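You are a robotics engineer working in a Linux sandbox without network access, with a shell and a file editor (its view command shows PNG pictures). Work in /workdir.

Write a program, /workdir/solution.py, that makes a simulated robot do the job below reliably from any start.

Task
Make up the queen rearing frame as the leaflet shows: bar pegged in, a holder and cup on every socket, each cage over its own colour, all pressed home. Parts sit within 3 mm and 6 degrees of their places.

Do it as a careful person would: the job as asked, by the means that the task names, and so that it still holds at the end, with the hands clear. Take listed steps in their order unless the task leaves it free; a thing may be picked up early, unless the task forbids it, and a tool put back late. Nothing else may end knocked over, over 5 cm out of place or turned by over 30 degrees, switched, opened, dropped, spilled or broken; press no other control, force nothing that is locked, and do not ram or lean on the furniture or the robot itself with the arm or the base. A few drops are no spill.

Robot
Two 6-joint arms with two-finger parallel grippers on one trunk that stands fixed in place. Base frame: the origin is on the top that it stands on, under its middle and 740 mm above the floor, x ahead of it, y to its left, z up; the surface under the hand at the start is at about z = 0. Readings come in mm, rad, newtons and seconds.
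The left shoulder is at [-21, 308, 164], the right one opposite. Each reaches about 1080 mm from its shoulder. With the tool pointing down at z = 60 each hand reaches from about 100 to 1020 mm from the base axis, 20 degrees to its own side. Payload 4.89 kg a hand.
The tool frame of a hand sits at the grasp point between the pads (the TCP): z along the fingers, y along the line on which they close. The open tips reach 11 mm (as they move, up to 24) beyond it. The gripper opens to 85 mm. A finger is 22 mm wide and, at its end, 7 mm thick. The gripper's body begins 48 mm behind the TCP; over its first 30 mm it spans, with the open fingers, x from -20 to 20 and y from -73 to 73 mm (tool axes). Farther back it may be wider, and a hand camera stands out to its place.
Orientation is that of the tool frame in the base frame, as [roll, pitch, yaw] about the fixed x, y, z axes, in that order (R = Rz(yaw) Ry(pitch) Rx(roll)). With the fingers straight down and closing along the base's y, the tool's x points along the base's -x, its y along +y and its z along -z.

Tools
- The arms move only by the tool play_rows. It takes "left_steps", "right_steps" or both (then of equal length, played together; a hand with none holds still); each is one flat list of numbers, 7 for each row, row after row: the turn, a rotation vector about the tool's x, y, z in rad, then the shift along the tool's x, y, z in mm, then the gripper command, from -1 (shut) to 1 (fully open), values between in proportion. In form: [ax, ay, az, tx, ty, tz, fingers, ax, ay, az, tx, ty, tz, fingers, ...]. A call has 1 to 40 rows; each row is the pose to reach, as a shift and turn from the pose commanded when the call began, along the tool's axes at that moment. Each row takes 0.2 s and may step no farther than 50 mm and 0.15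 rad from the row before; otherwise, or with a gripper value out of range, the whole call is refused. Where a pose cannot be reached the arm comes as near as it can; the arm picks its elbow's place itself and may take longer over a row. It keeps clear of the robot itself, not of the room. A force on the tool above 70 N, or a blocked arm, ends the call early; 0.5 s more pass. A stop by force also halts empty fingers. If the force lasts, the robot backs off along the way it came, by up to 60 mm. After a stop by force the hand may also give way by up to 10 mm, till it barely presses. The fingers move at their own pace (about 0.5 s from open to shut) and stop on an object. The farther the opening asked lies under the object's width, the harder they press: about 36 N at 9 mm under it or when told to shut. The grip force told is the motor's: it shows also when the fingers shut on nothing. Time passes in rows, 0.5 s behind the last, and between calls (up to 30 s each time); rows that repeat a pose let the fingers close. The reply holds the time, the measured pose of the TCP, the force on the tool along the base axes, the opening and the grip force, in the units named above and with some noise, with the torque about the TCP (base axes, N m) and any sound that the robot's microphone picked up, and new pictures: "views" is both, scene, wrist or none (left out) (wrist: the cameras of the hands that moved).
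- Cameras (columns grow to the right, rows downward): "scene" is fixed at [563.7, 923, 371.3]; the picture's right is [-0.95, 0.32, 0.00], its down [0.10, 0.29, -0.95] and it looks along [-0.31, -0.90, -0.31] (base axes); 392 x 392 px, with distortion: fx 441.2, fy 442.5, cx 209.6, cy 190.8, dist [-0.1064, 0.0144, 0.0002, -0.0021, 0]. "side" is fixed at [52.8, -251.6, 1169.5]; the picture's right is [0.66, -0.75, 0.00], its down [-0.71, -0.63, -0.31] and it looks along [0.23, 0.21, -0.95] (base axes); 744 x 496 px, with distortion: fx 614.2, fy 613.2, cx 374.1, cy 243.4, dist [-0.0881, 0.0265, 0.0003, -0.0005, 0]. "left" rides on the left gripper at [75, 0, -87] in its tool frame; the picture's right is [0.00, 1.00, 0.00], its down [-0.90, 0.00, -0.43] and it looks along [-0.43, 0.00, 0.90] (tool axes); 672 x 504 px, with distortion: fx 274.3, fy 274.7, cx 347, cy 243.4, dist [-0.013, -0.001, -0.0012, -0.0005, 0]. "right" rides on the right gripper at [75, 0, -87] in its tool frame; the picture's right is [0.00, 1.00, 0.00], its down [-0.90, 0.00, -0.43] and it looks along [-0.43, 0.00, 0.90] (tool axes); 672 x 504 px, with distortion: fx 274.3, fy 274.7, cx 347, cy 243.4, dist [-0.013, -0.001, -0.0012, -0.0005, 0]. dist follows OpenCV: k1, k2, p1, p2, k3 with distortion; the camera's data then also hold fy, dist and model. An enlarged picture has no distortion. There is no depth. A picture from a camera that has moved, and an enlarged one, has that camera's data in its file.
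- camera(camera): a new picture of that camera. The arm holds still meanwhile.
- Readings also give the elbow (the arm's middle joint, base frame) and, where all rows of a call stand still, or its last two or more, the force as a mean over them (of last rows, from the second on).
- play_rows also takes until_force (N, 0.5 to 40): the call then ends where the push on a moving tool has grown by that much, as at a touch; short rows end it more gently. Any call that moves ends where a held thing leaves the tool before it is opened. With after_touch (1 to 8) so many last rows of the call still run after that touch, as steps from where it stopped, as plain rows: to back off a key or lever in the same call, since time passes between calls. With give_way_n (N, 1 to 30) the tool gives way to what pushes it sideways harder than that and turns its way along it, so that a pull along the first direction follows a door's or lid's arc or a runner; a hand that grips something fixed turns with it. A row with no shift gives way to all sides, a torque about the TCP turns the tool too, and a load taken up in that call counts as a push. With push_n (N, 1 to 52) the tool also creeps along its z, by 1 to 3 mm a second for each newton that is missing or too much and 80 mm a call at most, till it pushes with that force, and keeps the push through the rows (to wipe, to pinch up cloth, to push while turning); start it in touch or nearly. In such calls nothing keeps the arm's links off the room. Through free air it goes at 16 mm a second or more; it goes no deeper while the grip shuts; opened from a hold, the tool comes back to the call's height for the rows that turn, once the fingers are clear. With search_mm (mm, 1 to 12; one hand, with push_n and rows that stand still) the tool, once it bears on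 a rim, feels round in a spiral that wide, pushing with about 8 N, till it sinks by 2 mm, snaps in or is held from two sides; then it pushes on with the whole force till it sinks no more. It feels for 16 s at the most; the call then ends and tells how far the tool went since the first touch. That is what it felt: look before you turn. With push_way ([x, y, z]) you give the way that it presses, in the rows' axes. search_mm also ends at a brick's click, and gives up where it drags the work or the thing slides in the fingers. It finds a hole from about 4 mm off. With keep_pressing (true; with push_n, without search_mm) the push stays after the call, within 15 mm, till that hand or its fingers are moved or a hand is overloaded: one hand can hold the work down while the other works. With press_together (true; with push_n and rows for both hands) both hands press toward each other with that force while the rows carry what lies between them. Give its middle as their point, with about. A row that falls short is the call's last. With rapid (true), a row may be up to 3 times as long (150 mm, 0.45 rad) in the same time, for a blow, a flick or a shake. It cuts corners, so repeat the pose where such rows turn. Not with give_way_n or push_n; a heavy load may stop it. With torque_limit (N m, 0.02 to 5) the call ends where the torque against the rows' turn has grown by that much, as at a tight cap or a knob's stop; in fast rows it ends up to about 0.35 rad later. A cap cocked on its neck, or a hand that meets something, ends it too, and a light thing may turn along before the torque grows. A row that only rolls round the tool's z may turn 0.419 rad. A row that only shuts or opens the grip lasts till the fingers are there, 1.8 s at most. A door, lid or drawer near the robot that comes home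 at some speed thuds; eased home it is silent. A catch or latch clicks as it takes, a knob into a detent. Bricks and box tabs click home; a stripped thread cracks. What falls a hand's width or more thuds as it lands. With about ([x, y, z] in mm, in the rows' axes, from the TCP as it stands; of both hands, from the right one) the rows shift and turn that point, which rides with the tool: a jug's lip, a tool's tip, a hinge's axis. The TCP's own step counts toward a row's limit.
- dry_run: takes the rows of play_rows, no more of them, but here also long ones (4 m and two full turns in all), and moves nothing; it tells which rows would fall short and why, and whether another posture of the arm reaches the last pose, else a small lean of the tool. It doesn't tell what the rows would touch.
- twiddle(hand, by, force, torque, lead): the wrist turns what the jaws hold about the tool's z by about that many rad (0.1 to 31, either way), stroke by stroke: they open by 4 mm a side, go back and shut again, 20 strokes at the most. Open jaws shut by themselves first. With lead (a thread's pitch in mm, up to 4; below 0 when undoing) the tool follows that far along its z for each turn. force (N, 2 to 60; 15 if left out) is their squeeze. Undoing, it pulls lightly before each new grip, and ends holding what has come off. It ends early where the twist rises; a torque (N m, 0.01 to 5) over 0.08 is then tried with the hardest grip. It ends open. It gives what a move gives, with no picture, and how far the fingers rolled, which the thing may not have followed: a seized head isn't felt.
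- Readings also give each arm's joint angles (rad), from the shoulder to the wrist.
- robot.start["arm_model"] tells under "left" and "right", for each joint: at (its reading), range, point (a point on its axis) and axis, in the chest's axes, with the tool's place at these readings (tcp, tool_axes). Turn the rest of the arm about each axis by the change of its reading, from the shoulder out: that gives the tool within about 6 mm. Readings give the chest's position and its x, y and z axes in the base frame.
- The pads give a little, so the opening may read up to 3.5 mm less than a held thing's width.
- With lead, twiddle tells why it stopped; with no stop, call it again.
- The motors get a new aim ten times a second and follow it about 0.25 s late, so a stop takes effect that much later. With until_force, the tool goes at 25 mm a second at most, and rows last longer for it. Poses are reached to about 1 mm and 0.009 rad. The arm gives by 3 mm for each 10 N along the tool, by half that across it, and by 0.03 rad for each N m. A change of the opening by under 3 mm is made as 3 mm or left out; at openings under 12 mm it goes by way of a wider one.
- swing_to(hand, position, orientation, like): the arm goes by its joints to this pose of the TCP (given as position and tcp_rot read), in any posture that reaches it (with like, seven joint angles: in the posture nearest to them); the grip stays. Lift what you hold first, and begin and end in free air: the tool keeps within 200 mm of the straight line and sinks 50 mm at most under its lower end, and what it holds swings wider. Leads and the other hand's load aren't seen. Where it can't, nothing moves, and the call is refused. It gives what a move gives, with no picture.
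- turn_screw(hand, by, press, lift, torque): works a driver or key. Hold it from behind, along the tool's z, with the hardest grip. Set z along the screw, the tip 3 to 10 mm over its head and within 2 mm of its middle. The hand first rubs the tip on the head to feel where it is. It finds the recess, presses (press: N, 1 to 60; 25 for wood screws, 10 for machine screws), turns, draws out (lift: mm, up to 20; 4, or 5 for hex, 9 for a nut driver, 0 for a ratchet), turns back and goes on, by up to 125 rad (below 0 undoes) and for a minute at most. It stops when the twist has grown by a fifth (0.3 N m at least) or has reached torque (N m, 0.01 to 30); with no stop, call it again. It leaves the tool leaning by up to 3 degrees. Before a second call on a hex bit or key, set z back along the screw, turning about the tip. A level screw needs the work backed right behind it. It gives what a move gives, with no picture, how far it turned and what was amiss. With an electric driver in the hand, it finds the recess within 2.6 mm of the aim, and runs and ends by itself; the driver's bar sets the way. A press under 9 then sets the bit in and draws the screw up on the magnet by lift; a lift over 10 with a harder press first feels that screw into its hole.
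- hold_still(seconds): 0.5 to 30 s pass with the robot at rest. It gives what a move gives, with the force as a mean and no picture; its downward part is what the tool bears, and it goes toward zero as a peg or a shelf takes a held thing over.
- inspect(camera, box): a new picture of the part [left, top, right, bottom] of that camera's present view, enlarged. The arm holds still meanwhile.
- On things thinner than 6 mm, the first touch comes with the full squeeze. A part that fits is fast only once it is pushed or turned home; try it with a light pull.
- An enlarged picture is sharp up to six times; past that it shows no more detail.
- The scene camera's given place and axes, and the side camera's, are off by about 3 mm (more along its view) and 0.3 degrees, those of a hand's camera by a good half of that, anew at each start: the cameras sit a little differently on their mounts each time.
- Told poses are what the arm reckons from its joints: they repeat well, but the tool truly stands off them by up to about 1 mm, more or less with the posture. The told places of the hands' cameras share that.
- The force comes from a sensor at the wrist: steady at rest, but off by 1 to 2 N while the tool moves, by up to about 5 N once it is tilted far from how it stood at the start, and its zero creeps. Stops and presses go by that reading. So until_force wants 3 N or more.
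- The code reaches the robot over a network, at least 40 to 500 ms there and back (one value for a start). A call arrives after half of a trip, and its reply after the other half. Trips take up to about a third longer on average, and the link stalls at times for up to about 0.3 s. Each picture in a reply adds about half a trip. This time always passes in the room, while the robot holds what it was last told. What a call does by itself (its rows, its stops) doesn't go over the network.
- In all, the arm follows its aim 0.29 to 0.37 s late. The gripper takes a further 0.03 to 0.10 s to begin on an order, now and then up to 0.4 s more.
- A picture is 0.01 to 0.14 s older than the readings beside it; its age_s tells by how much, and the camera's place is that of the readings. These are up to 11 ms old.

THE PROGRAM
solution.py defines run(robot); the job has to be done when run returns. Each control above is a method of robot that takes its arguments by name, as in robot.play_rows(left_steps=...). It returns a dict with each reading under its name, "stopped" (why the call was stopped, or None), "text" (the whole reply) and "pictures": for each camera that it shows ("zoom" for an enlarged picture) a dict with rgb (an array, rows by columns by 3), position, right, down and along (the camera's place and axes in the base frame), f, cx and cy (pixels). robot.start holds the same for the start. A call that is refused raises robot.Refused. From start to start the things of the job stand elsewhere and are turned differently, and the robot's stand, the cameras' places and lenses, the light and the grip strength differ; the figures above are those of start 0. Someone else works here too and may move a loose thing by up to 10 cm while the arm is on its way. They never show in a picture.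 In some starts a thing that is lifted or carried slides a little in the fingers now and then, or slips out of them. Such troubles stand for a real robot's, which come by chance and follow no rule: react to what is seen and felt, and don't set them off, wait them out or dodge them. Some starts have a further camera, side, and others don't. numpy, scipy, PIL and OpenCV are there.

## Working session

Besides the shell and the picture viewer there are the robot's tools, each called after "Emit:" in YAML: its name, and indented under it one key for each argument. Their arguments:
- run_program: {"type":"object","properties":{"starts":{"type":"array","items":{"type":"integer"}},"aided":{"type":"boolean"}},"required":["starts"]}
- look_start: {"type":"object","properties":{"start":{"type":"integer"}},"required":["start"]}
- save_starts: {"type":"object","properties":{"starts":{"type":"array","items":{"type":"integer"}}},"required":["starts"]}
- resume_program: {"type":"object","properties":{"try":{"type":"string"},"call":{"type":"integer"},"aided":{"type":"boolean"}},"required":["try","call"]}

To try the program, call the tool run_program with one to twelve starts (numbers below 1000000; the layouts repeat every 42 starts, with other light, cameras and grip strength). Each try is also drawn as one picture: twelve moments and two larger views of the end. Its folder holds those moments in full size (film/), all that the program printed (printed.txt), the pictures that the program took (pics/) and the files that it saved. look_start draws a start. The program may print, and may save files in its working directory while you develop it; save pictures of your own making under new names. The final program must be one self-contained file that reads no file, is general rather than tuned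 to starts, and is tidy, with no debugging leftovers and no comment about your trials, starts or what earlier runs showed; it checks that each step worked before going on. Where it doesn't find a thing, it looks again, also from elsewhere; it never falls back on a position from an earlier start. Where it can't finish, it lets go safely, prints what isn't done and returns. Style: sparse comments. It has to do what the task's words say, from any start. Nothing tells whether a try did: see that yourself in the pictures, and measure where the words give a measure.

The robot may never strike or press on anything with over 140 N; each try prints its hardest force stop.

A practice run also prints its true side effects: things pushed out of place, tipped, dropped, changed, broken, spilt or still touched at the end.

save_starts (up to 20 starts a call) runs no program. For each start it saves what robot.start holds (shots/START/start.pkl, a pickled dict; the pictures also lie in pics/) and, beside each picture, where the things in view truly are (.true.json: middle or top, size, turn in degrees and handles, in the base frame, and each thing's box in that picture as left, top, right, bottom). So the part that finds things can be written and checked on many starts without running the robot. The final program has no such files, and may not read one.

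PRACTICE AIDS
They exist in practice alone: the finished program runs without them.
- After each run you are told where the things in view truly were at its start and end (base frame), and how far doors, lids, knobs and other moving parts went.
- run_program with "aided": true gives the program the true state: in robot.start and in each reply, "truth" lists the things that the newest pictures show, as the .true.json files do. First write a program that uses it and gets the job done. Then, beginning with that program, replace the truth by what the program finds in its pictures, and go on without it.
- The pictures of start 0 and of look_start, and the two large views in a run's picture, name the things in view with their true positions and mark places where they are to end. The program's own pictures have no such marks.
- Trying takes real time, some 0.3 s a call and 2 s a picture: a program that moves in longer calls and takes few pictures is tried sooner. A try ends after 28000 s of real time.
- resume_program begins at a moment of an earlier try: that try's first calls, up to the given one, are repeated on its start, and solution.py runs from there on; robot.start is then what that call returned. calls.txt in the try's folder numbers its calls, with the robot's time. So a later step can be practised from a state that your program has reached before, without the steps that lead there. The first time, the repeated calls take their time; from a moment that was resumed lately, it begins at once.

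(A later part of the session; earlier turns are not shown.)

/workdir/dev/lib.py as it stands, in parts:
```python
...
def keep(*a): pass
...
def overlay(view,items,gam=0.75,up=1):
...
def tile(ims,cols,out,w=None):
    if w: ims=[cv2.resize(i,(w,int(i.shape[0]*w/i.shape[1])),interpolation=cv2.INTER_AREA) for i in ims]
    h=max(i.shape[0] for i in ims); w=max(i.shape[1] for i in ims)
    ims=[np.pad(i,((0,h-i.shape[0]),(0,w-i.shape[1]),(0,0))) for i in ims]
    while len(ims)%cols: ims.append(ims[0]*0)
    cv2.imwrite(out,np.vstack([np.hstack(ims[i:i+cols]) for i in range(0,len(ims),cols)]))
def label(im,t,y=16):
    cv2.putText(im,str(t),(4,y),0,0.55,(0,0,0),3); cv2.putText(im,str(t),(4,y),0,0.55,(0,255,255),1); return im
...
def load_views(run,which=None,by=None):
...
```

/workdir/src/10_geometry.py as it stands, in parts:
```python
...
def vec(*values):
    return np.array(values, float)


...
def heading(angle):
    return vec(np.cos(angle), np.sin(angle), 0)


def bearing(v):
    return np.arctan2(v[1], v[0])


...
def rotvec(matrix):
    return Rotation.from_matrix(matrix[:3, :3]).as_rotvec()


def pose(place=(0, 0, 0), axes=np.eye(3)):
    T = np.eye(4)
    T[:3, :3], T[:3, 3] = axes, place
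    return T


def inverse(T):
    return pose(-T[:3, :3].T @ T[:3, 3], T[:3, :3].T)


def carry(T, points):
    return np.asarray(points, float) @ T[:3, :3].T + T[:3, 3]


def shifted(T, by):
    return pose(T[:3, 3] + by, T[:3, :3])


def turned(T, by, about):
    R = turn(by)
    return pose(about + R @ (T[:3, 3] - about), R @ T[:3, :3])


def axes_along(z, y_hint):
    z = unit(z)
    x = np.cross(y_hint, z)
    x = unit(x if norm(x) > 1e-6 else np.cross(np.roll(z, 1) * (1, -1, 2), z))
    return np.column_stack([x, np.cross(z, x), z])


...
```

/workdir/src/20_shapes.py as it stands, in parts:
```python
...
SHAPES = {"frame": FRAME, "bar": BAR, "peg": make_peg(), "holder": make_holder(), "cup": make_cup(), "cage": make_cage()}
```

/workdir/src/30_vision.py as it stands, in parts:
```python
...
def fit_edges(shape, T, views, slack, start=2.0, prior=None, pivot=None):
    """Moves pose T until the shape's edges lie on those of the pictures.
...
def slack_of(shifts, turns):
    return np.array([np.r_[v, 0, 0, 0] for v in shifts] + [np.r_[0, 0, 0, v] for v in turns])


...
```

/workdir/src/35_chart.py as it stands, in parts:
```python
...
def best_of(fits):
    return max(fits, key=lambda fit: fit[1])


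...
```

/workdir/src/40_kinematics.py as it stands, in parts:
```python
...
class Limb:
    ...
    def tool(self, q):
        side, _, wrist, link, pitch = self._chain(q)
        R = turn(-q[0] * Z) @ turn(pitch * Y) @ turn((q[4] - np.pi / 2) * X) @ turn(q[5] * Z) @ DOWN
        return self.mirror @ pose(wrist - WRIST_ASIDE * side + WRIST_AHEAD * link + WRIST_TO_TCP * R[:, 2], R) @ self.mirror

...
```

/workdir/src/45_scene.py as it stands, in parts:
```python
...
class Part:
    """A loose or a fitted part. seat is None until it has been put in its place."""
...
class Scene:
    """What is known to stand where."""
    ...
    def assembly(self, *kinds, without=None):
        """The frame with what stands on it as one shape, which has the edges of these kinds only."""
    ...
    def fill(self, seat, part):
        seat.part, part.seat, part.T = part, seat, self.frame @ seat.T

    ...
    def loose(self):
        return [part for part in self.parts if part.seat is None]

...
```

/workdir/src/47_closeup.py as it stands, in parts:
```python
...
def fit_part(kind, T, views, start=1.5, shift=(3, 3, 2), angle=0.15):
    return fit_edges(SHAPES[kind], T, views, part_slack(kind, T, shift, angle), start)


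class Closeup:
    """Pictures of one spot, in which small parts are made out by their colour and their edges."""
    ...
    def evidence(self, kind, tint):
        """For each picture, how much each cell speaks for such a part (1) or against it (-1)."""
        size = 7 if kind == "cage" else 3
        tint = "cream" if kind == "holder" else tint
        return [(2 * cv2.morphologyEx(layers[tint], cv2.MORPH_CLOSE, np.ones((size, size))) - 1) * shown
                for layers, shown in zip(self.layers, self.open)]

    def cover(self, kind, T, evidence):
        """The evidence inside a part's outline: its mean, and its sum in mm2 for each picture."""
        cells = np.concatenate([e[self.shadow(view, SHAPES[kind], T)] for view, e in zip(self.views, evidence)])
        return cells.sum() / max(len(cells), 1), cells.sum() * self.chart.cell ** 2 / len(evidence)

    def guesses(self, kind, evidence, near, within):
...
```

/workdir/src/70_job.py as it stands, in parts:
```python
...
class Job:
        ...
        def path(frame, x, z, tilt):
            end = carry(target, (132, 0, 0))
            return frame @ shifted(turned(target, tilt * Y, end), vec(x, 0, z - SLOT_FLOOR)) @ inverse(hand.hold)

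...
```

Emit:
run_program:
  starts: [0]

```text
start 0: the program ran to its end; ended at 5308 s after 3044 calls; force stops 0; side effects: none; picture: runs/025_start0/film.png
truly, at the start (base frame, mm): rearing frame middle [426.0, 26.0, 41.0], turned -93.0 degrees; cell bar middle [465.0, 335.0, 19.0], turned -90.0 degrees; locking peg middle [359.0, 218.0, 15.0], turned -66.0 degrees; locking peg middle [363.0, 399.0, 15.0], turned 93.0 degrees; cell cup middle [363.0, -285.0, 17.0], turned 75.0 degrees; cell cup middle [495.0, -372.0, 17.0], turned -14.0 degrees; cell cup middle [418.0, -333.0, 17.0], turned 64.0 degrees; cell cup middle [397.0, -287.0, 17.0], turned 36.0 degrees; cell cup middle [339.0, -169.0, 17.0], turned -104.0 degrees; cup holder middle [298.0, 412.0, 16.0], turned 66.0 degrees; queen cage middle [498.0, -259.0, 20.0], turned -166.0 degrees; cup holder middle [178.0, 407.0, 8.0], turned -113.0 degrees; queen cage middle [222.0, -428.0, 11.0], turned -124.0 degrees; cup holder middle [293.0, 257.0, 16.0], turned 12.0 degrees; queen cage middle [501.0, -167.0, 20.0], turned -99.0 degrees; cup holder middle [219.0, 232.0, 8.0], turned -172.0 degrees
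truly, at the end (base frame, mm): rearing frame middle [428.0, 25.0, 41.0], turned -92.0 degrees; cell bar middle [428.0, 24.0, 61.0], turned -92.0 degrees; locking peg middle [354.0, 213.0, 15.0], turned -66.0 degrees; locking peg middle [363.0, 399.0, 15.0], turned 93.0 degrees; cell cup middle [427.0, -20.0, 88.0], turned -128.0 degrees; cell cup middle [430.0, 67.0, 88.0], turned 154.0 degrees; cell cup middle [428.0, 24.0, 88.0], turned -44.0 degrees; cell cup middle [409.0, -244.0, 14.0], turned -9.0 degrees; cell cup middle [425.0, -64.0, 88.0], turned -39.0 degrees; cup holder middle [427.0, -20.0, 76.0], turned 37.0 degrees; queen cage middle [498.0, -259.0, 20.0], turned -166.0 degrees; cup holder middle [178.0, 407.0, 8.0], turned -113.0 degrees; queen cage middle [430.0, 68.0, 99.0], turned 155.0 degrees; cup holder middle [428.0, 24.0, 76.0], turned 110.0 degrees; queen cage middle [428.0, 24.0, 99.0], turned 56.0 degrees; cup holder middle [430.0, 68.0, 76.0], turned -68.0 degrees
the peg at the white end: the frame is not where it was; looking again
the peg at the white end: the frame is not where it was; looking again
the peg at the white end: the frame is not where it was; looking again
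the peg at the white end: the frame is not where it was; looking again
the peg at the white end: the frame is not where it was; looking again
the peg at the white end: the frame is not where it was; looking again
the peg at the white end: the frame is not where it was; looking again
the peg at the white end: the frame is not where it was; looking again
the peg at the white end: the frame is not where it was; looking again
the peg at the blue end: the frame is not where it was; looking again
the peg at the blue end: the frame is not where it was; looking again
the peg at the blue end: the frame is not where it was; looking again
the peg at the blue end: the frame is not where it was; looking again
the peg at the blue end: the frame is not where it was; looking again
the peg at the blue end: the frame is not where it was; looking again
the peg at the blue end: the frame is not where it was; looking again
the peg at the blue end: the frame is not where it was; looking again
the peg at the blue end: the frame is not where it was; looking again
the holder on yellow: the holder is not where it was; looking again
the holder on yellow: no free way for the right arm; looking again
the holder on white: the part lies where the fingers cannot take it; looking again
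the holder on white: the part lies where the fingers cannot take it; looking again
the holder on white: the part lies where the fingers cannot take it; looking again
the holder on white: the part lies where the fingers cannot take it; looking again
the holder on white: the part lies where the fingers cannot take it; looking again
the holder on white: the part lies where the fingers cannot take it; looking again
the holder on white: the part lies where the fingers cannot take it; looking again
the holder on white: the part lies where the fingers cannot take it; looking again
the holder on white: the part lies where the fingers cannot take it; looking again
the cup on green: the cup is not in the fingers; looking again
the cage on green: the green cage does not go in; looking again
Not done: the peg at the white end, the peg at the blue end, the holder on white, the cup on white, the cage on white
```

```bash
cd /workdir; L=runs/025_start0/log.txt; wc -l $L; tail -1 $L; grep -v "view \|->" $L | sed -n 1,75p | cut -c1-200
```

```text
1831 runs/025_start0/log.txt
5308 cpu 483.96 MB 401
  39 survey: frame [426.2  25.1   0. ] 0.75
  77 calibrate right 6 [425.7  26.5   0.2] [ 0.4 -0.3 -0.9] 0.78
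  77    slots 0.60 0.10
 118 calibrate left 6 [426.3  26.   -0.2] [ 0.3  0.2 -1.1] 0.79
 118    slots 0.58 0.11
 118 bench 0.56 [380.   29.5   0. ]
 118 bar [465.2 334.3   7.6] [ 0. -0.  1.] 0.72
 131   patch orange [370. 399.] 294 [('cup', 0.28, 0.93), ('peg', 0.68, 0.6)]
 138   patch white [298. 411.] 138 [('holder', 0.91, 0.77), ('cage', 0.0, 0.0)]
 157   patch white [  4. 520.] 37 [('holder', 0.0, 0.0), ('cage', 0.0, 0.0)]
 164   patch white [180. 407.] 122 [('holder', 0.82, 0.79), ('cage', 0.0, 0.0)]
 174   patch white [291. 255.] 103 [('holder', 0.92, 0.93), ('cage', 0.0, 0.0)]
 180   patch white [219. 229.] 91 [('holder', 0.9, 0.84), ('cage', 0.0, 0.0)]
 189   patch orange [353. 214.] 276 [('cup', 0.29, 0.99), ('peg', 0.69, 0.86)]
 196   patch white [268. 166.] 104 [('holder', 0.86, 0.8), ('cage', 0.0, 0.0)]
 209   patch green [ 354. -105.] 736 [('cage', 0.58, 0.86)]
 223   patch yellow [ 224. -427.] 830 [('cage', 0.68, 0.9)]
 231   patch orange [ 497. -372.] 88 [('cup', 0.78, 0.82), ('peg', 0.0, 0.0)]
 237   patch orange [ 420. -333.] 79 [('cup', 0.83, 0.86), ('peg', 0.0, 0.0)]
 243   patch orange [ 398. -286.] 63 [('cup', 0.77, 0.86), ('peg', 0.0, 0.0)]
 249   patch orange [ 364. -284.] 42 [('cup', 0.85, 0.84), ('peg', 0.0, 0.0)]
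 256   patch blue [ 352. -240.] 761 [('cage', 0.73, 0.94)]
 264   patch white [ 500. -257.] 776 [('holder', 0.35, 0.72), ('cage', 0.74, 0.9)]
 272   patch red [ 498. -167.] 746 [('cage', 0.61, 0.86)]
 279   patch orange [ 338. -169.] 74 [('cup', 0.87, 0.94), ('peg', 0.0, 0.0)]
 279 SEAT the bar 1
 279     plan cost 2.30
 279    pick bar [465.3 334.3  18.6] [ 0. -0.  1.] left tool [-0.  0. -1.] hold [-0. -0. -1.] [-2.5  0.  25.8] open 9.00 short 0
 288     follow [0.1 0.7 0. ] 0.30 0.75
 294     follow [-0.1 -0.1 -0.1] 0.20 0.76
 303     grip [-0.4  0.   0.4] 19.90 [-0.8  0.1  0.4]
 308     in hand (array([ 0.2,  0. , -0. ]), 0.2, 0.74) (array([ 0.2,  0. , -0. ]), 0.2, 0.74)
 308     frame [ 2.3 -0.1  0. ] 0.49 0.76
 315     in hand (array([-0.1, -0. ,  0.2]), -0.2, 0.74) (array([-0.1, -0. ,  0.2]), -0.1, 0.74)
 315     frame [-0.3 -0.1 -0. ] -0.22 0.39
 326       bar [-2.8  0.7  4. ] [-0.4  0.   0.8]
 329       bar [-3.5  3.2  1.3] [ 0.4  0.8 -0.9]
 333       bar [-0.6  0.4  0.6] [ 0.3  0.  -0.1]
 335       bar [-0.6  0.4  0.7] [ 0.2 -0.6 -0.1]
 335       push 22.90 [-0.6  0.4  0.7] 19.90 
 337       push 18.80 [-0.7  0.5  0.9] 19.90 
 339       push 14.80 [-0.4  0.   0.6] 19.90 
 340       push 11.40 [-1.  -0.1  0.3] 19.90 
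 342       push 7.30 [-0.4 -0.2  0.9] 19.90 
 344       push 3.00 [-0.7 -0.1  0.9] 19.90 
 345       push 0.10 [-1.  -0.2  3.5] 19.90 
 352     frame [ 0.2 -0.   0.1] 0.27 0.98
 352     stands [-0.2 -1.2 -0.6] 0.20 0.82
 359       push 11.00 [0. 0. 0.] 0.00 
 361       push 7.00 [ 0.  -1.   0.6] 0.00 
 363       push 3.10 [-0.2 -1.   0.4] 0.00 
 364       push 3.00 [-1.8  0.3  7.8] 0.00 
 366       push 2.90 [ 0.  -0.2 12.3] 0.00 
 368     PRESS bar -0.10 12.30 
 370 SEAT the peg at the white end 1
 370     plan cost 1.50
 370    pick peg [358.9 217.4  14.8] [-0.9 -0.4 -0. ] left tool [-0.  0. -1.] hold [ 1.  0. -0.] [-55.5  -0.   20. ] open 9.00 short 0
 373     follow [-0.3  0.  -0.1] 0.50 0.65
 379     follow [ 0.2  0.2 -0. ] 0.40 0.71
 388     grip [0.  0.  0.1] 14.00 [-1.1  0.5  0.3]
 392     in hand (array([-0.1, -0.1, -0.1]), -0.2, 0.69) (array([-2.8, -0.1,  3.5]), -1.7, 0.71)
 392     frame [-0.4 -1.2 -0.1] 0.17 0.66
 398     in hand (array([-0.1, -0.5, -0.8]), 1.2, 0.7) (array([-2.3, -0.6,  3.4]), -1.5, 0.77)
 398     frame [-0.2 -0.2 -0. ] 0.07 0.00
 398 SETBACK the frame is not where it was
 408       push 12.00 [0. 0. 0.] 14.00 
 410       push 10.00 [ 0.2 -0.2  0.4] 14.00 
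 412       push 7.60 [-0.5  0.5  0.5] 14.00 
 413       push 5.90 [-0.   0.5  0.9] 14.00 
 415       push 3.90 [-0.3  0.4  0.9] 14.00 
 417       push 1.70 [-0.6 -0.2  1.2] 14.00 
 418       push 1.70 [-0.6 -0.4  4.2] 14.00 
 431   patch orange [353. 215.] 245 [('cup', 0.23, 0.95), ('peg', 0.73, 0.87)]
 440   patch white [495. -79.] 52 [('holder', 0.0, 0.0), ('cage', 0.0, 0.0)]
 485 survey: frame [427.8  24.6   0. ] 0.79
```

```bash
cd /workdir && cat >> dev/lib.py <<'EOF'
def scene_at(run,v):
    S=pickle.load(open(run+'/scenes.pkl','rb')); s=[k for k in S if k['clock']<=v.meta['clock']] or S[:1]; s=s[-1]
    sc=Scene(); sc.bench=s['bench']; sc.frame=v.meta['frame']; sc.parts=[Part(k,T,c) for k,T,c,seat in s['parts'] if seat is None]
    for i in v.meta['seated']: p=Part(sc.seats[i].kind,np.eye(4),sc.seats[i].colour); sc.parts.append(p); sc.fill(sc.seats[i],p)
    return sc
def show(run,ns,out='tmp/a.png',cols=2,w=560,plain=False):
    ims=[]
    for v in load_views(run,ns):
        m=v.meta; sc=scene_at(run,v); items=[(sc.assembly('frame','bar','holder','cup','cage'),sc.frame)]
        held=[(SHAPES[m['held'][0]],v.tool@m['held'][1])] if m['held'] else []
        items+=[(p.shape,p.T) for p in sc.loose()] if not held else []
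        ims.append(label(overlay(v,[] if plain else items+held,0.6),v.number))
    tile(ims,cols,out,w)
EOF
cat > dev/show.py <<'EOF'
import sys; sys.path.insert(0,'/workdir/dev')
from lib import *
run=glob.glob('/workdir/runs/'+sys.argv[1]+'*')[0]; a=[x for x in sys.argv[2:] if x!='p']; ns=[int(x) for x in a]
show(run,ns,cols=2 if len(ns)<5 else 3,w=560 if len(ns)<5 else 420,plain='p' in sys.argv)
EOF
L=runs/025_start0/log.txt; awk '$1>=388 && $1<=398' $L | grep view; grep -n "PRESS\|plug\|SETBACK\|SEAT\|staging\|pick" $L | grep -v "peg\|frame is" | cut -d: -f2- | cut -c1-170 | tail -n +4 | head -90
```

```text
 392         view 80 aim call 209
 392         view 81 aim call 210
 398         view 82 sight_in call 214
3090 SEAT the holder on blue 1
3090    pick holder [270.  167.7   7.6] [-0.9  0.4  0. ] right tool [ 0.7 -0.2 -0.7] hold [ 0.7  0.  -0.7] [-3.7 -0.  33.3] open 9.00 short 0.00
3145     plug [-0.4  0.4  0.5] 10.86
3165     PRESS holder 0.60 10.20 snap
3167 SEAT the holder on green 1
3167    pick holder [298.3 412.   16.2] [-0.1 -1.   0. ] left tool [ 0.1  0.7 -0.7] hold [-0.7 -0.  -0.7] [ 5.9  0.  31.2] open 9.00 short 2.00
3222     plug [0.7 0.4 0. ] 8.11
3242     PRESS holder 0.20 11.20 snap
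3244 SEAT the holder on red 1
3244    staging to [350.2 272.5  16. ] [-1.  -0.3  0. ]
3244    pick holder [293.5 257.2  16.2] [-1.  -0.2  0. ] left tool [-0. -0. -1.] hold [-0.  1.  0.] [  4.1 -10.5  17.8] open 9.00 short 0.00
3307 SEAT the holder on red 2
3307    pick holder [339.3 272.1  15.8] [-1.  -0.3  0. ] right tool [ 0.6  0.3 -0.7] hold [ 0.7 -0.  -0.7] [-3.7 -0.  33.3] open 9.00 short 0.00
3364     plug [0.1 0.2 1. ] 11.35
3384     PRESS holder 0.60 11.30 snap
3386 SEAT the holder on yellow 1
3386    staging to [270.4 148.    8. ] [-1.   0.1  0. ]
3386    pick holder [219.2 231.6   7.6] [ 0.1 -1.   0. ] left tool [-0.3 -0.1 -1. ] hold [-0.  1.  0.] [  4.6 -10.5  19.4] open 9.00 short 0.00
3463 SEAT the holder on yellow 2
3463    pick holder [260.3 152.7   7.7] [-1.   0.1  0. ] left tool [ 0.8 -0.  -0.6] hold [-0.6 -0.  -0.8] [ 1.8  0.  34.3] open 9.00 short 0.00
3492 SETBACK the holder is not where it was
3513 SEAT the holder on yellow 3
3513    pick holder [262.8 166.6   7.8] [-1.   0.2  0. ] right tool [ 0.8 -0.2 -0.5] hold [-0.5 -0.  -0.9] [-1.3  0.  33.7] open 6.00 short 0.00
3522 SETBACK no free way for the right arm
3522 SEAT the holder on yellow 4
3522    pick holder [262.8 166.6   7.8] [-1.   0.2  0. ] right tool [ 0.5  0.1 -0.9] hold [ 0.9 -0.  -0.5] [-7.1  0.  30.3] open 9.00 short 2.00
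3586     plug [-0.1  0.4  0.9] 10.86
3606     PRESS holder 0.50 9.00 snap
3608 SEAT the holder on white 1
3608 SETBACK the part lies where the fingers cannot take it
3608 SEAT the holder on white 2
3714 SETBACK the part lies where the fingers cannot take it
3714 SEAT the holder on white 3
3794 SETBACK the part lies where the fingers cannot take it
3794 SEAT the holder on white 4
3886 SETBACK the part lies where the fingers cannot take it
3886 SEAT the holder on white 5
3994 SETBACK the part lies where the fingers cannot take it
3994 SEAT the holder on white 6
4072 SETBACK the part lies where the fingers cannot take it
4072 SEAT the holder on white 7
4165 SETBACK the part lies where the fingers cannot take it
4165 SEAT the holder on white 8
4273 SETBACK the part lies where the fingers cannot take it
4273 SEAT the holder on white 9
4352 SETBACK the part lies where the fingers cannot take it
4352 SEAT the cup on blue 1
4352    pick cup [ 338.6 -168.7   16.3] [0. 0. 1.] right tool [-0. -0. -1.] hold [ 0. -0. -1.] [ 0.   0.  33.5] open 9.00 short 0.00
4408     plug [ 0.2  0.3 -0.5] -0.49
4435     PRESS cup -0.70 49.40 
4437 SEAT the cup on green 1
4437    pick cup [ 396.9 -286.9   16.2] [0. 0. 1.] right tool [-0. -0. -1.] hold [-0.  0. -1.] [ 0.   0.  33.5] open 9.00 short 0.00
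4459 SETBACK the cup is not in the fingers
4467 SEAT the cup on green 2
4467    pick cup [ 363.4 -284.8   16. ] [-0.  0.  1.] right tool [ 0. -0. -1.] hold [-0. -0. -1.] [ 1.  -0.  33.5] open 9.00 short 0.00
4515     plug [-0.1  0.3 -0.4] 0.21
4542     PRESS cup -0.60 48.30 
4544 SEAT the cup on red 1
4544    pick cup [ 418.2 -332.6   16.6] [-0.  0.  1.] right tool [ 0. -0. -1.] hold [-0. -0. -1.] [ 6.  -0.  33.5] open 9.00 short 0.00
4607     plug [-0.3 -0.2 -1.3] 0.16
4635     PRESS cup -0.40 49.60 
4637 SEAT the cup on yellow 1
4637    pick cup [ 494.9 -371.1   16.7] [ 0. -0.  1.] right tool [-0.  0. -1.] hold [-0.  0. -1.] [ 0.   0.  33.5] open 9.00 short 0.00
4689     plug [-0.3 -0.1 -0.3] -0.75
4718     PRESS cup -0.50 50.10 
4720 SEAT the cage on blue 1
4720    pick blue cage [ 351.6 -241.6   18.6] [ 0.1  1.  -0. ] right tool [-0.  -0.5 -0.9] hold [-0.9 -0.  -0.5] [21.2  0.  32.4] open 9.00 short 0
4774     plug [-0.8  0.4  1.2] 7.64
4796     PRESS cage 0.70 22.90 snap
4798 SEAT the cage on green 1
4798    pick green cage [ 352.8 -104.6   15. ] [ 0.6 -0.8  0.1] right tool [-0.   0.5 -0.9] hold [ 0.9  0.  -0.5] [-27.8  -0.   37.4] open 9.00 short 0
4852     plug [-0.2  0.6  4.9] 7.10
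4865     plug [ 0.4  0.6 25.1] 8.73
4882     plug [-0.3  1.2  5.1] 7.20
4900     plug [0.6 0.4 4.6] 8.88
4914     plug [-0.3  0.6 24.5] 8.62
4916 SETBACK the green cage does not go in
4968 SEAT the cage on green 2
4968    staging to [318.4 -22.   11.8] [-0.5 -0.8  0. ]
4968    pick green cage [ 350.2 -101.    11.2] [ 0.7 -0.8  0. ] right tool [ 0.2 -0.2 -1. ] hold [ 1.  -0.   0.3] [-13.  -0.  16.] open 9.00 short 0.00
5046 SEAT the cage on green 3
5046    pick green cage [302.1 -51.2  11.3] [-0.5 -0.8  0. ] right tool [ 0.3  0.4 -0.9] hold [ 0.9 -0.  -0.5] [-39.6   0.   41.9] open 9.00 short 0
5100     plug [0.4 0.4 1.6] 10.04
5124     PRESS cage 0.80 29.20 snap
5126 SEAT the cage on red 1
5126    pick red cage [ 501.3 -166.2   19.3] [-1.   0.2  0. ] right tool [ 0.5 -0.1 -0.9] hold [ 0.9 -0.  -0.5] [-39.6  -0.   41.9] open 9.00 short 0
5184     plug [-0.4  0.9  2.2] 9.65
5208     PRESS cage 0.60 27.20 snap
5210 SEAT the cage on yellow 1
5210    pick yellow cage [ 222.9 -427.5   11.4] [ 0.8 -0.6  0. ] right tool [-0.4  0.3 -0.9] hold [-0.9 -0.  -0.5] [46.7 -0.  46. ] open 9.00 short 0
```

```bash
cd /workdir && L=runs/025_start0/log.txt; awk '$1>=3463 && $1<=3492 || $1>=4437 && $1<=4467 || $1>=4825 && $1<=4866' $L | cut -c1-190; python3 dev/show.py 025 80 81 82
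```

```text
3463         view 817 look call 2034
3463   patch white [259. 152.] 105 [('holder', 0.87, 0.85), ('cage', 0.0, 0.0)]
3463      -> holder [260.3 152.7   7.7] [-1.   0.1  0. ]
3463 SEAT the holder on yellow 2
3463     plan cost 11.10
3463    pick holder [260.3 152.7   7.7] [-1.   0.1  0. ] left tool [ 0.8 -0.  -0.6] hold [-0.6 -0.  -0.8] [ 1.8  0.  34.3] open 9.00 short 0.00
3476         view 818 follow call 2037
3476     follow [0.1 0.1 0.1] 0.20 0.77
3482         view 819 follow call 2041
3482     follow [0.1 0.1 0.3] 0.10 0.81
3490     grip [-7.1  0.   5.2] 0.00 [-0.6 -0.2  6. ]
3492 SETBACK the holder is not where it was
4437 SEAT the cup on green 1
4437     plan cost 1.10
4437    pick cup [ 396.9 -286.9   16.2] [0. 0. 1.] right tool [-0. -0. -1.] hold [-0.  0. -1.] [ 0.   0.  33.5] open 9.00 short 0.00
4444         view 1082 follow call 2580
4444     follow [-0.   0.3  0.1] 0.40 0.75
4449         view 1083 follow call 2584
4449     follow [-0.2  0.2 -0.1] 0.30 0.62
4456     grip [-0. -0. -0.] 11.50 [-1.6 -0.9  0.8]
4459 SETBACK the cup is not in the fingers
4462         view 1084 look call 2591
4462         view 1085 rescan call 2592
4465         view 1086 look call 2594
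4467         view 1087 look call 2596
4467   patch orange [ 409. -243.] 102 [('cup', 0.77, 0.94), ('peg', 0.0, 0.0)]
4467      -> cup [ 408.6 -243.3   13.8] [0.2 1.  0. ]
4467 SEAT the cup on green 2
4467     plan cost inf
4467     plan cost 1.10
4467    pick cup [ 363.4 -284.8   16. ] [-0.  0.  1.] right tool [ 0. -0. -1.] hold [-0. -0. -1.] [ 1.  -0.  33.5] open 9.00 short 0.00
4830         view 1116 aim call 2792
4830     in hand (array([ 0. , -0.1,  0.1]), 0.5, 0.29) (array([0.3, 0. , 0. ]), -10.0, 0.38)
4830         view 1117 aim call 2793
4830     frame [-0.2 -1.1 -0. ] 0.12 0.66
4837         view 1118 sight_in call 2797
4837     in hand (array([0.1, 0. , 0.1]), 0.6, 0.33) (array([0.1, 0.2, 0.5]), -9.7, 0.39)
4837     frame [ 0.1  0.2 -0.1] -0.05 0.73
4848       push 6.70 [-1.7  1.   1.4] 22.80 
4850       push 5.40 [-1.3  0.9  7.1] 22.80 
4852     plug [-0.2  0.6  4.9] 7.10
4854         view 1119 sight_in call 2807
4854     in hand (array([0.3, 0.1, 0.1]), 0.5, 0.33) (array([ 0.6,  0.2, -0.5]), -9.6, 0.38)
4854     frame [ 0.5 -0.2 -0. ] -0.07 0.67
4862       stopped: stopped in row 6 (right hand): the force on the tool changed by as muc [432.8  -0.8 133.7] [-1.  -3.7 -0.1]
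4862       push 25.90 [-0.3 -0.8  1.6] 22.80 
4864       push 25.60 [-0.5 -0.5  8.7] 22.80 
4865     plug [ 0.4  0.6 25.1] 8.73
```

View /workdir/tmp/a.png

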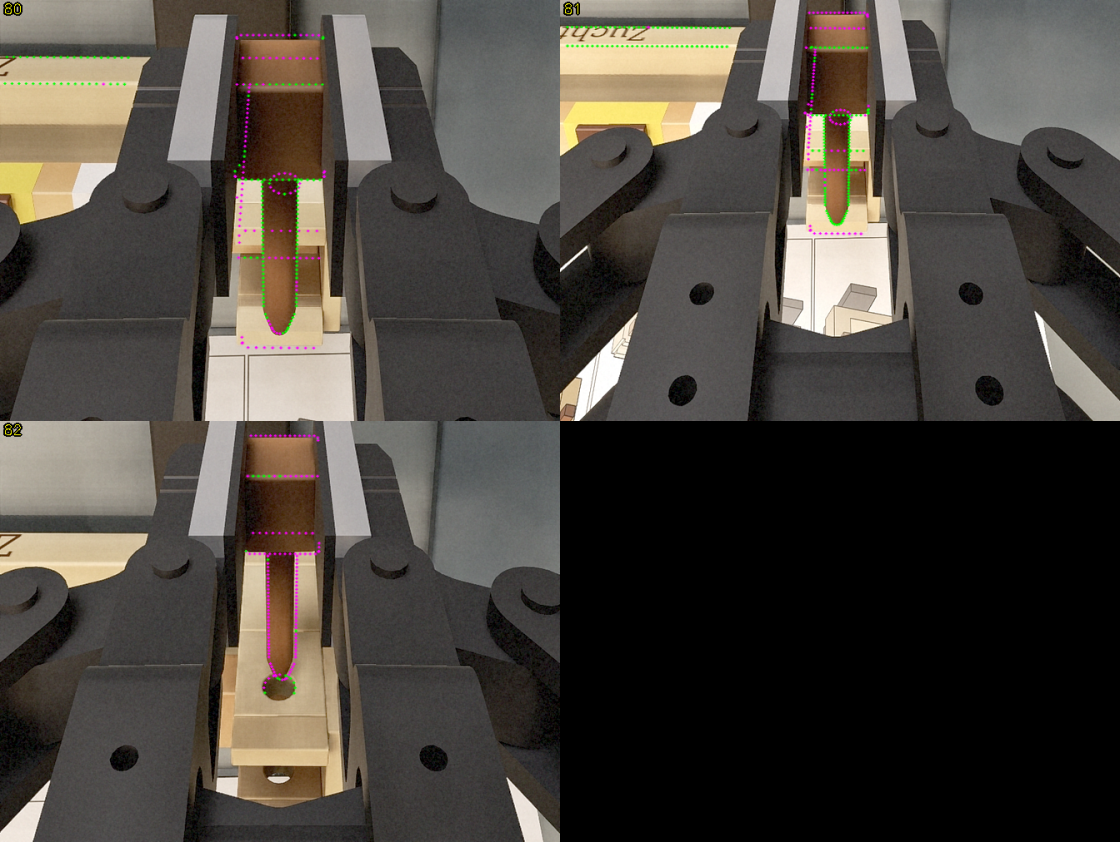

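```bash
cd /workdir && L=runs/025_start0/log.txt; awk '$1>=303 && $1<=352' $L | grep view; python3 dev/show.py 025 74 75 1116 1118
```

```text
 308         view 74 aim call 157
 308         view 75 aim call 158
 315         view 76 sight_in call 162
 352         view 77 press call 185
```

View /workdir/tmp/a.png

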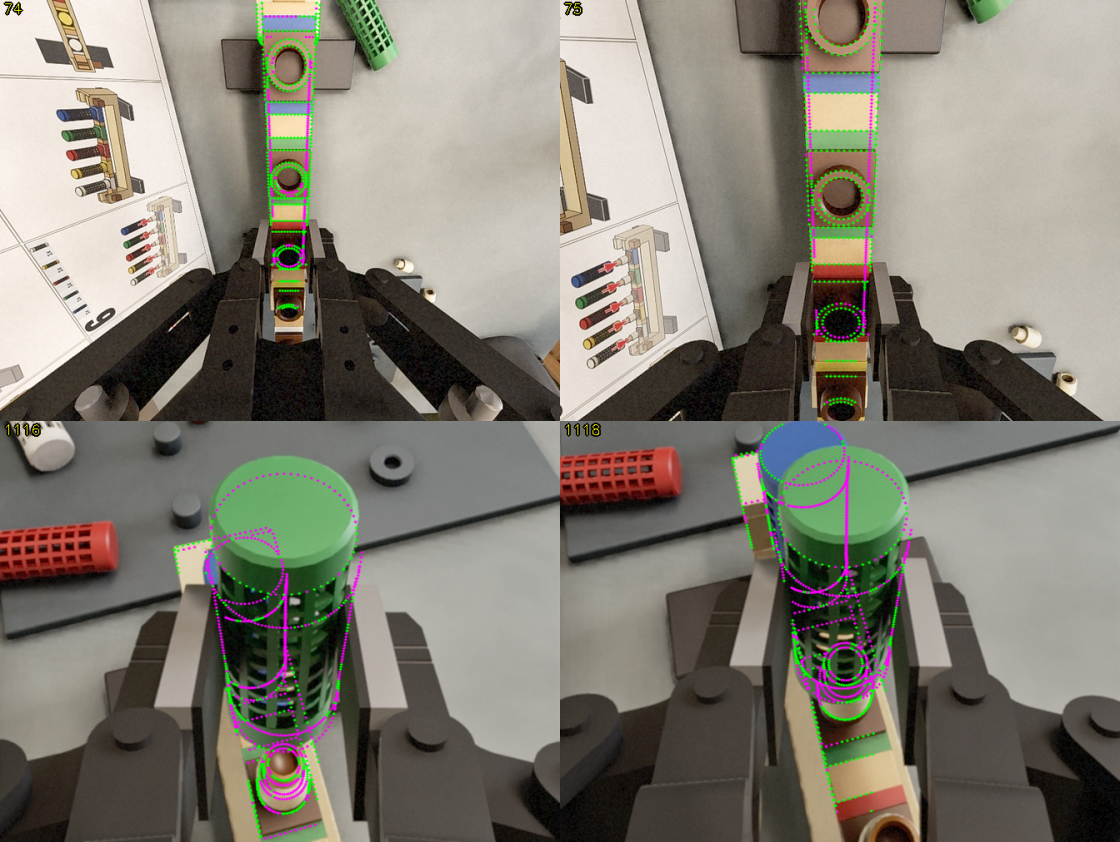

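```bash
cd /workdir && L=runs/025_start0/log.txt; awk '$1>=4798 && $1<=4826' $L | cut -c1-150; grep "in hand" $L | awk '$1>3000' | cut -c1-125 | sed 's/array//g' | awk 'NR%2==1'; cat > tmp/t12.py <<'EOF'
import sys,time; sys.path.insert(0,'dev')
from lib import *
run=glob.glob('runs/'+sys.argv[1]+'*')[0]; ims=[]
for v in load_views(run,[int(a) for a in sys.argv[2:]]):
    kind,hold=v.meta['held']; T=v.tool@hold; x,y,z=v.tool[:3,:3].T; pivot=carry(inverse(hold),(0,0,18)); sl=slack_of([4*x,4*z,0.5*y],[0.15*y,0.01*x,0.01*z]); fits=[]
    for dx,dz,a in itertools.product((-4,0,4),(-4,0,4),(-0.3,-0.15,0,0.15,0.3)):
        S,q=fit_edges(SHAPES[kind],turned(shifted(T,dx*x+dz*z),a*y,carry(T,pivot)),[v],sl,2.0,pivot=pivot); fits.append((q,S))
    fits.sort(key=lambda f:-f[0])
    for q,S in fits[:4]: print(v.number,round(q,2),(carry(S,pivot)-carry(T,pivot))@v.tool[:3,:3],np.degrees(rotvec(S@inverse(T))@v.tool[:3,:3]))
    ims.append(overlay(v,[(SHAPES[kind],fits[0][1])],0.6))
tile(ims,2,'tmp/a.png',560)
EOF
python3 tmp/t12.py 025 1116 1118
```

```text
4798 SEAT the cage on green 1
4798     plan cost 7.50
4798    pick green cage [ 352.8 -104.6   15. ] [ 0.6 -0.8  0.1] right tool [-0.   0.5 -0.9] hold [ 0.9  0.  -0.5] [-27.8  -0.   37.4] open 9.00 short 
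4808         view 1114 follow call 2780
4808     follow [-1.1 -0.2 -0.1] 1.10 0.36
4814         view 1115 follow call 2784
4814     follow [-0.4  0.1  0. ] 0.40 0.39
4823     grip [-0.4  0.  -0. ] 23.10 [-1.4  2.6  2.2]
3124     in hand (([ 0.3, -0.4,  0.3]), 0.4, 0.67) (([ 0.2, -0.4,  0.3]), 0.5, 0.67)
3200     in hand (([ 0.3, -0.3,  0.1]), 0.1, 0.71) (([ 0.4, -0.3, -0. ]), 0.0, 0.71)
3343     in hand (([ 0.3, -0.1,  0.2]), 2.0, 0.68) (([ 0.3, -0.1,  0.2]), 2.1, 0.69)
3565     in hand (([ 0.2, -0.4,  0.1]), 0.9, 0.68) (([ 0.2, -0.4,  0.2]), 1.0, 0.68)
4388     in hand (([-0.3, -0.3,  0.7]), -0.6, 0.5) (([-0.3, -0.4,  0.8]), -0.4, 0.52)
4498     in hand (([ 0.1, -0.1,  1.1]), 1.3, 0.51) (([-0.1, -0.1,  1.4]), 1.6, 0.51)
4584     in hand (([ 0.2, -0.1,  0.8]), 1.7, 0.31) (([-1.3, -0.3,  4.8]), 0.4, 0.62)
4594     in hand (([-0.1, -0. ,  0.2]), 0.1, 0.63) (([-0.2, -0. ,  0.4]), 0.0, 0.63)
4677     in hand (([-0. , -0.2,  0.6]), -0.3, 0.5) (([-0.5, -0.3,  1.4]), 0.2, 0.54)
4756     in hand (([-0.2,  0. , -0.1]), -0.5, 0.6) (([-0.3, -0. ,  0.1]), -1.2, 0.61)
4837     in hand (([0.1, 0. , 0.1]), 0.6, 0.33) (([0.1, 0.2, 0.5]), -9.7, 0.39)
4867     in hand (([ 0.1, -0. ,  0. ]), 0.3, 0.32) (([ 0.1,  0.1, -0.4]), -10.5, 0.41)
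4903     in hand (([ 0.2, -0.2, -0. ]), 0.2, 0.34) (([ 0.7, -0.1, -0.7]), -9.4, 0.38)
5082     in hand (([ 0.4,  0. , -0.5]), 0.1, 0.62) (([ 0.8,  0. , -0.9]), 0.2, 0.63)
5166     in hand (([-0.2,  0.1, -0.1]), 0.0, 0.6) (([-0.1,  0.1, -0.2]), 0.0, 0.6)
5247     in hand (([-0.1, -0.1, -0. ]), 0.3, 0.66) (([-0.2, -0.1,  0.2]), 0.8, 0.67)
1116 0.52 [-0.35 -0.05  4.52] [ 0.02 -5.9   0.04]
1116 0.48 [-4.48 -0.51 -2.72] [ 0.32 17.49  0.35]
1116 0.43 [ 4.43 -0.17  1.25] [ 0.21 -9.51  0.43]
1116 0.42 [ 1.65 -0.01  6.12] [-0.07 -0.46 -0.13]
1118 0.48 [-0.5   0.1   3.51] [-0.06 -7.19 -0.11]
1118 0.46 [-4.78 -0.45 -2.87] [ 0.27 16.92  0.29]
1118 0.46 [-4.89 -0.26  2.56] [ 0.13 17.    0.14]
1118 0.44 [ 1.75 -0.24  6.29] [0.19 0.07 0.28]
```

```bash
cd /workdir && L=runs/025_start0/log.txt; awk '$1>=196 && $1<=210' $L | cut -c1-150; cat > tmp/t13.py <<'EOF'
import sys,time; sys.path.insert(0,'dev')
from lib import *
run='runs/025_start0'; vs=load_views(run,[52,53]); sc=scene_at(run,vs[0]); p=[p for p in sc.parts if p.colour=='green'][0]; sc.parts.remove(p)
cu=Closeup(sc,vs,vec(354,-105,14)); ev=cu.evidence('cage','green'); gs=cu.guesses('cage',ev,vec(354,-105,14),22); ims=[]
for s,T in gs[:12]:
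    S,q=fit_part('cage',T,vs,2.0); print(round(s),carry(T,(0,0,34)),T[:3,2],'->',carry(S,(0,0,34)),S[:3,2],round(q,2),np.round(cu.cover('cage',S,ev),2))
for v in vs+load_views(run,[1114,1115]): ims.append(overlay(v,[(p.shape,p.T)],0.7))
tile(ims,2,'tmp/a.png',560)
EOF
python3 tmp/t13.py
```

```text
 196         view 51 look call 100
 196   patch white [268. 166.] 104 [('holder', 0.86, 0.8), ('cage', 0.0, 0.0)]
 196      -> holder [270.  167.7   7.6] [-0.9  0.4  0. ]
 207         view 52 look call 103
 209         view 53 look call 105
 209   patch green [ 354. -105.] 736 [('cage', 0.58, 0.86)]
 209      -> green cage [ 352.8 -104.6   15. ] [ 0.6 -0.8  0.1]
6787 [ 353.9  -105.1    11.75] [-0.64  0.77  0.  ] -> [ 354.2  -105.07   10.95] [-0.64  0.76  0.07] 0.36 [   0.87 1627.32]
6735 [ 353.9  -105.1    11.75] [ 0.64 -0.77  0.  ] -> [ 353.1  -104.54   13.09] [ 0.61 -0.79  0.06] 0.46 [   0.88 1720.5 ]
6553 [ 351.8  -104.4    18.02] [-0.63  0.75  0.19] -> [ 352.18 -104.69   17.06] [-0.64  0.75  0.2 ] 0.25 [   0.83 1596.91]
6519 [ 351.8  -104.4    17.74] [ 0.63 -0.75 -0.19] -> [ 351.75 -104.07   17.48] [ 0.64 -0.75 -0.18] 0.27 [   0.82 1593.05]
6245 [ 352.5  -104.4    18.02] [ 0.63 -0.75  0.19] -> [ 352.94 -104.48   15.06] [ 0.61 -0.78  0.1 ] 0.54 [   0.86 1711.63]
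6183 [ 352.5  -104.4    17.74] [-0.63  0.75 -0.19] -> [ 352.65 -104.22   17.36] [-0.6   0.77 -0.21] 0.3 [   0.76 1575.78]
5909 [ 351.8  -104.4    18.02] [ 0.49 -0.85  0.19] -> [ 352.73 -104.56   14.59] [ 0.53 -0.84  0.13] 0.32 [   0.8  1581.42]
5886 [ 351.8  -103.7    17.74] [-0.49  0.85 -0.19] -> [ 351.78 -103.74   17.81] [-0.5   0.84 -0.2 ] 0.19 [   0.7 1464.3]
5730 [ 353.9  -104.4    11.75] [-0.5   0.87  0.  ] -> [ 354.73 -104.96   10.01] [-0.51  0.86  0.02] 0.22 [   0.75 1397.56]
5730 [ 354.6  -105.1    11.75] [ 0.5  -0.87  0.  ] -> [ 354.4  -104.89   11.71] [ 0.51 -0.86  0.03] 0.2 [   0.76 1456.03]
5485 [ 353.2  -103.7    18.02] [-0.49  0.85  0.19] -> [ 353.43 -103.78   17.57] [-0.51  0.84  0.2 ] 0.17 [   0.7  1378.61]
5475 [ 353.2  -103.7    17.74] [ 0.49 -0.85 -0.19] -> [ 352.88 -103.74   18.48] [ 0.5  -0.85 -0.17] 0.21 [   0.68 1370.54]
```

View /workdir/tmp/a.png

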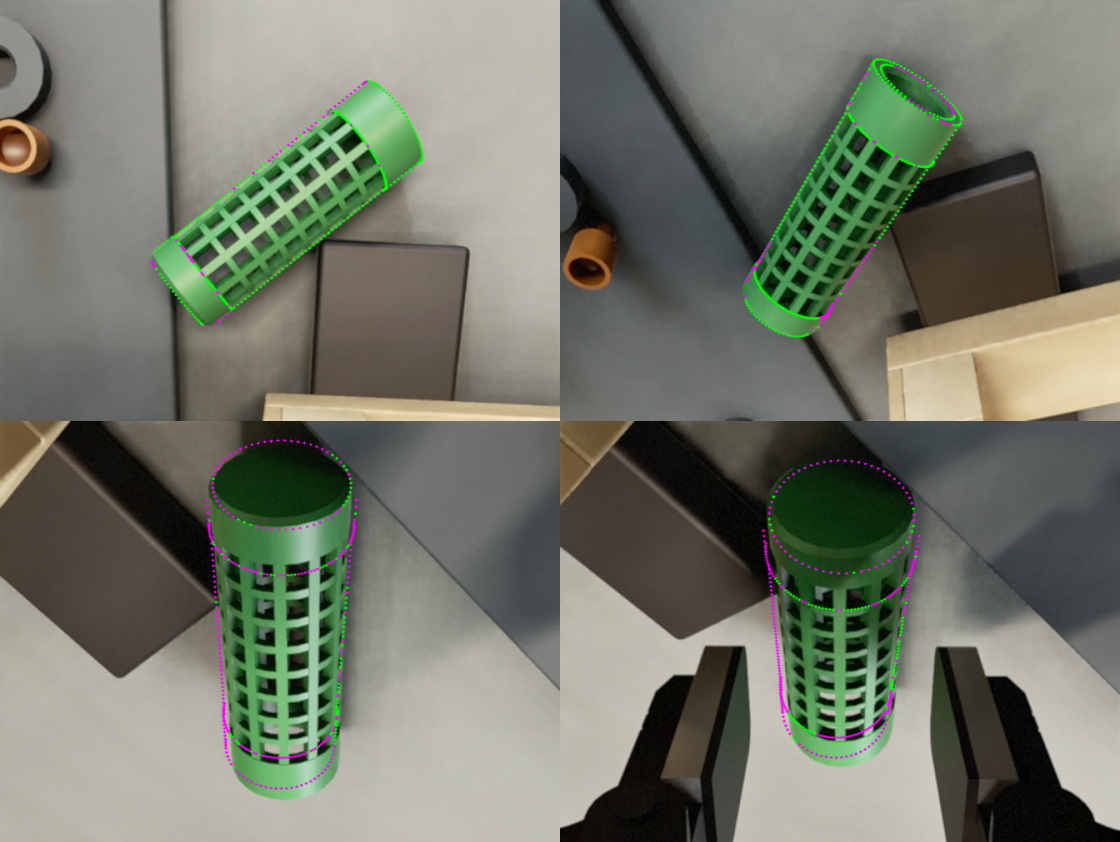

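```bash
cd /workdir && cat > tmp/t14.py <<'EOF'
import sys,time; sys.path.insert(0,'dev')
from lib import *
run='runs/025_start0'; ims=[]
for v in load_views(run,[52,53,1114,1115]):
    fits=[]
    for dx,dy,a in itertools.product((-3,0,3),(-3,0,3),(-0.06,0.06)):
        w=heading(-0.9+a); T=pose(vec(352+dx,-104+dy,11.75)-34*w,axes_along(w,Z))
        fits.append(fit_edges(SHAPES['cage'],T,[v],slack_of([3*X,3*Y,0.05*Z],[0.1*Z]),2.0))
    S,q=best_of(fits); print(v.number,carry(S,(0,0,34)),np.degrees(bearing(S[:3,2])),q,v.eye)
EOF
python3 tmp/t14.py; python3 -c "
import pickle,numpy as np
for r,ns,k,t,T,q in pickle.load(open('tmp/keep.pkl','rb')):
    if t=='green' and r.endswith('start0'): print(T[:3,3]+34*T[:3,2],T[:3,2],q)"
```

```text
52 [ 352.54 -103.75   11.75] -52.01641434399324 0.540021114497298 [ 354.8  -105.57  199.35]
53 [ 352.68 -103.85   11.75] -50.085856395256236 0.33417226373727993 [255.59 -65.73 167.01]
1114 [ 350.68 -101.     11.74] -48.73148154074013 0.6966474994229386 [ 390.59 -219.06  137.43]
1115 [ 350.59 -101.15   11.73] -48.734900919470036 0.6857929892121147 [ 404.3  -208.15   93.83]
[ 353.0361978  -104.54776698   16.32184529] [ 0.61359718 -0.77307971  0.16076774] 0.5068975813866454
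```

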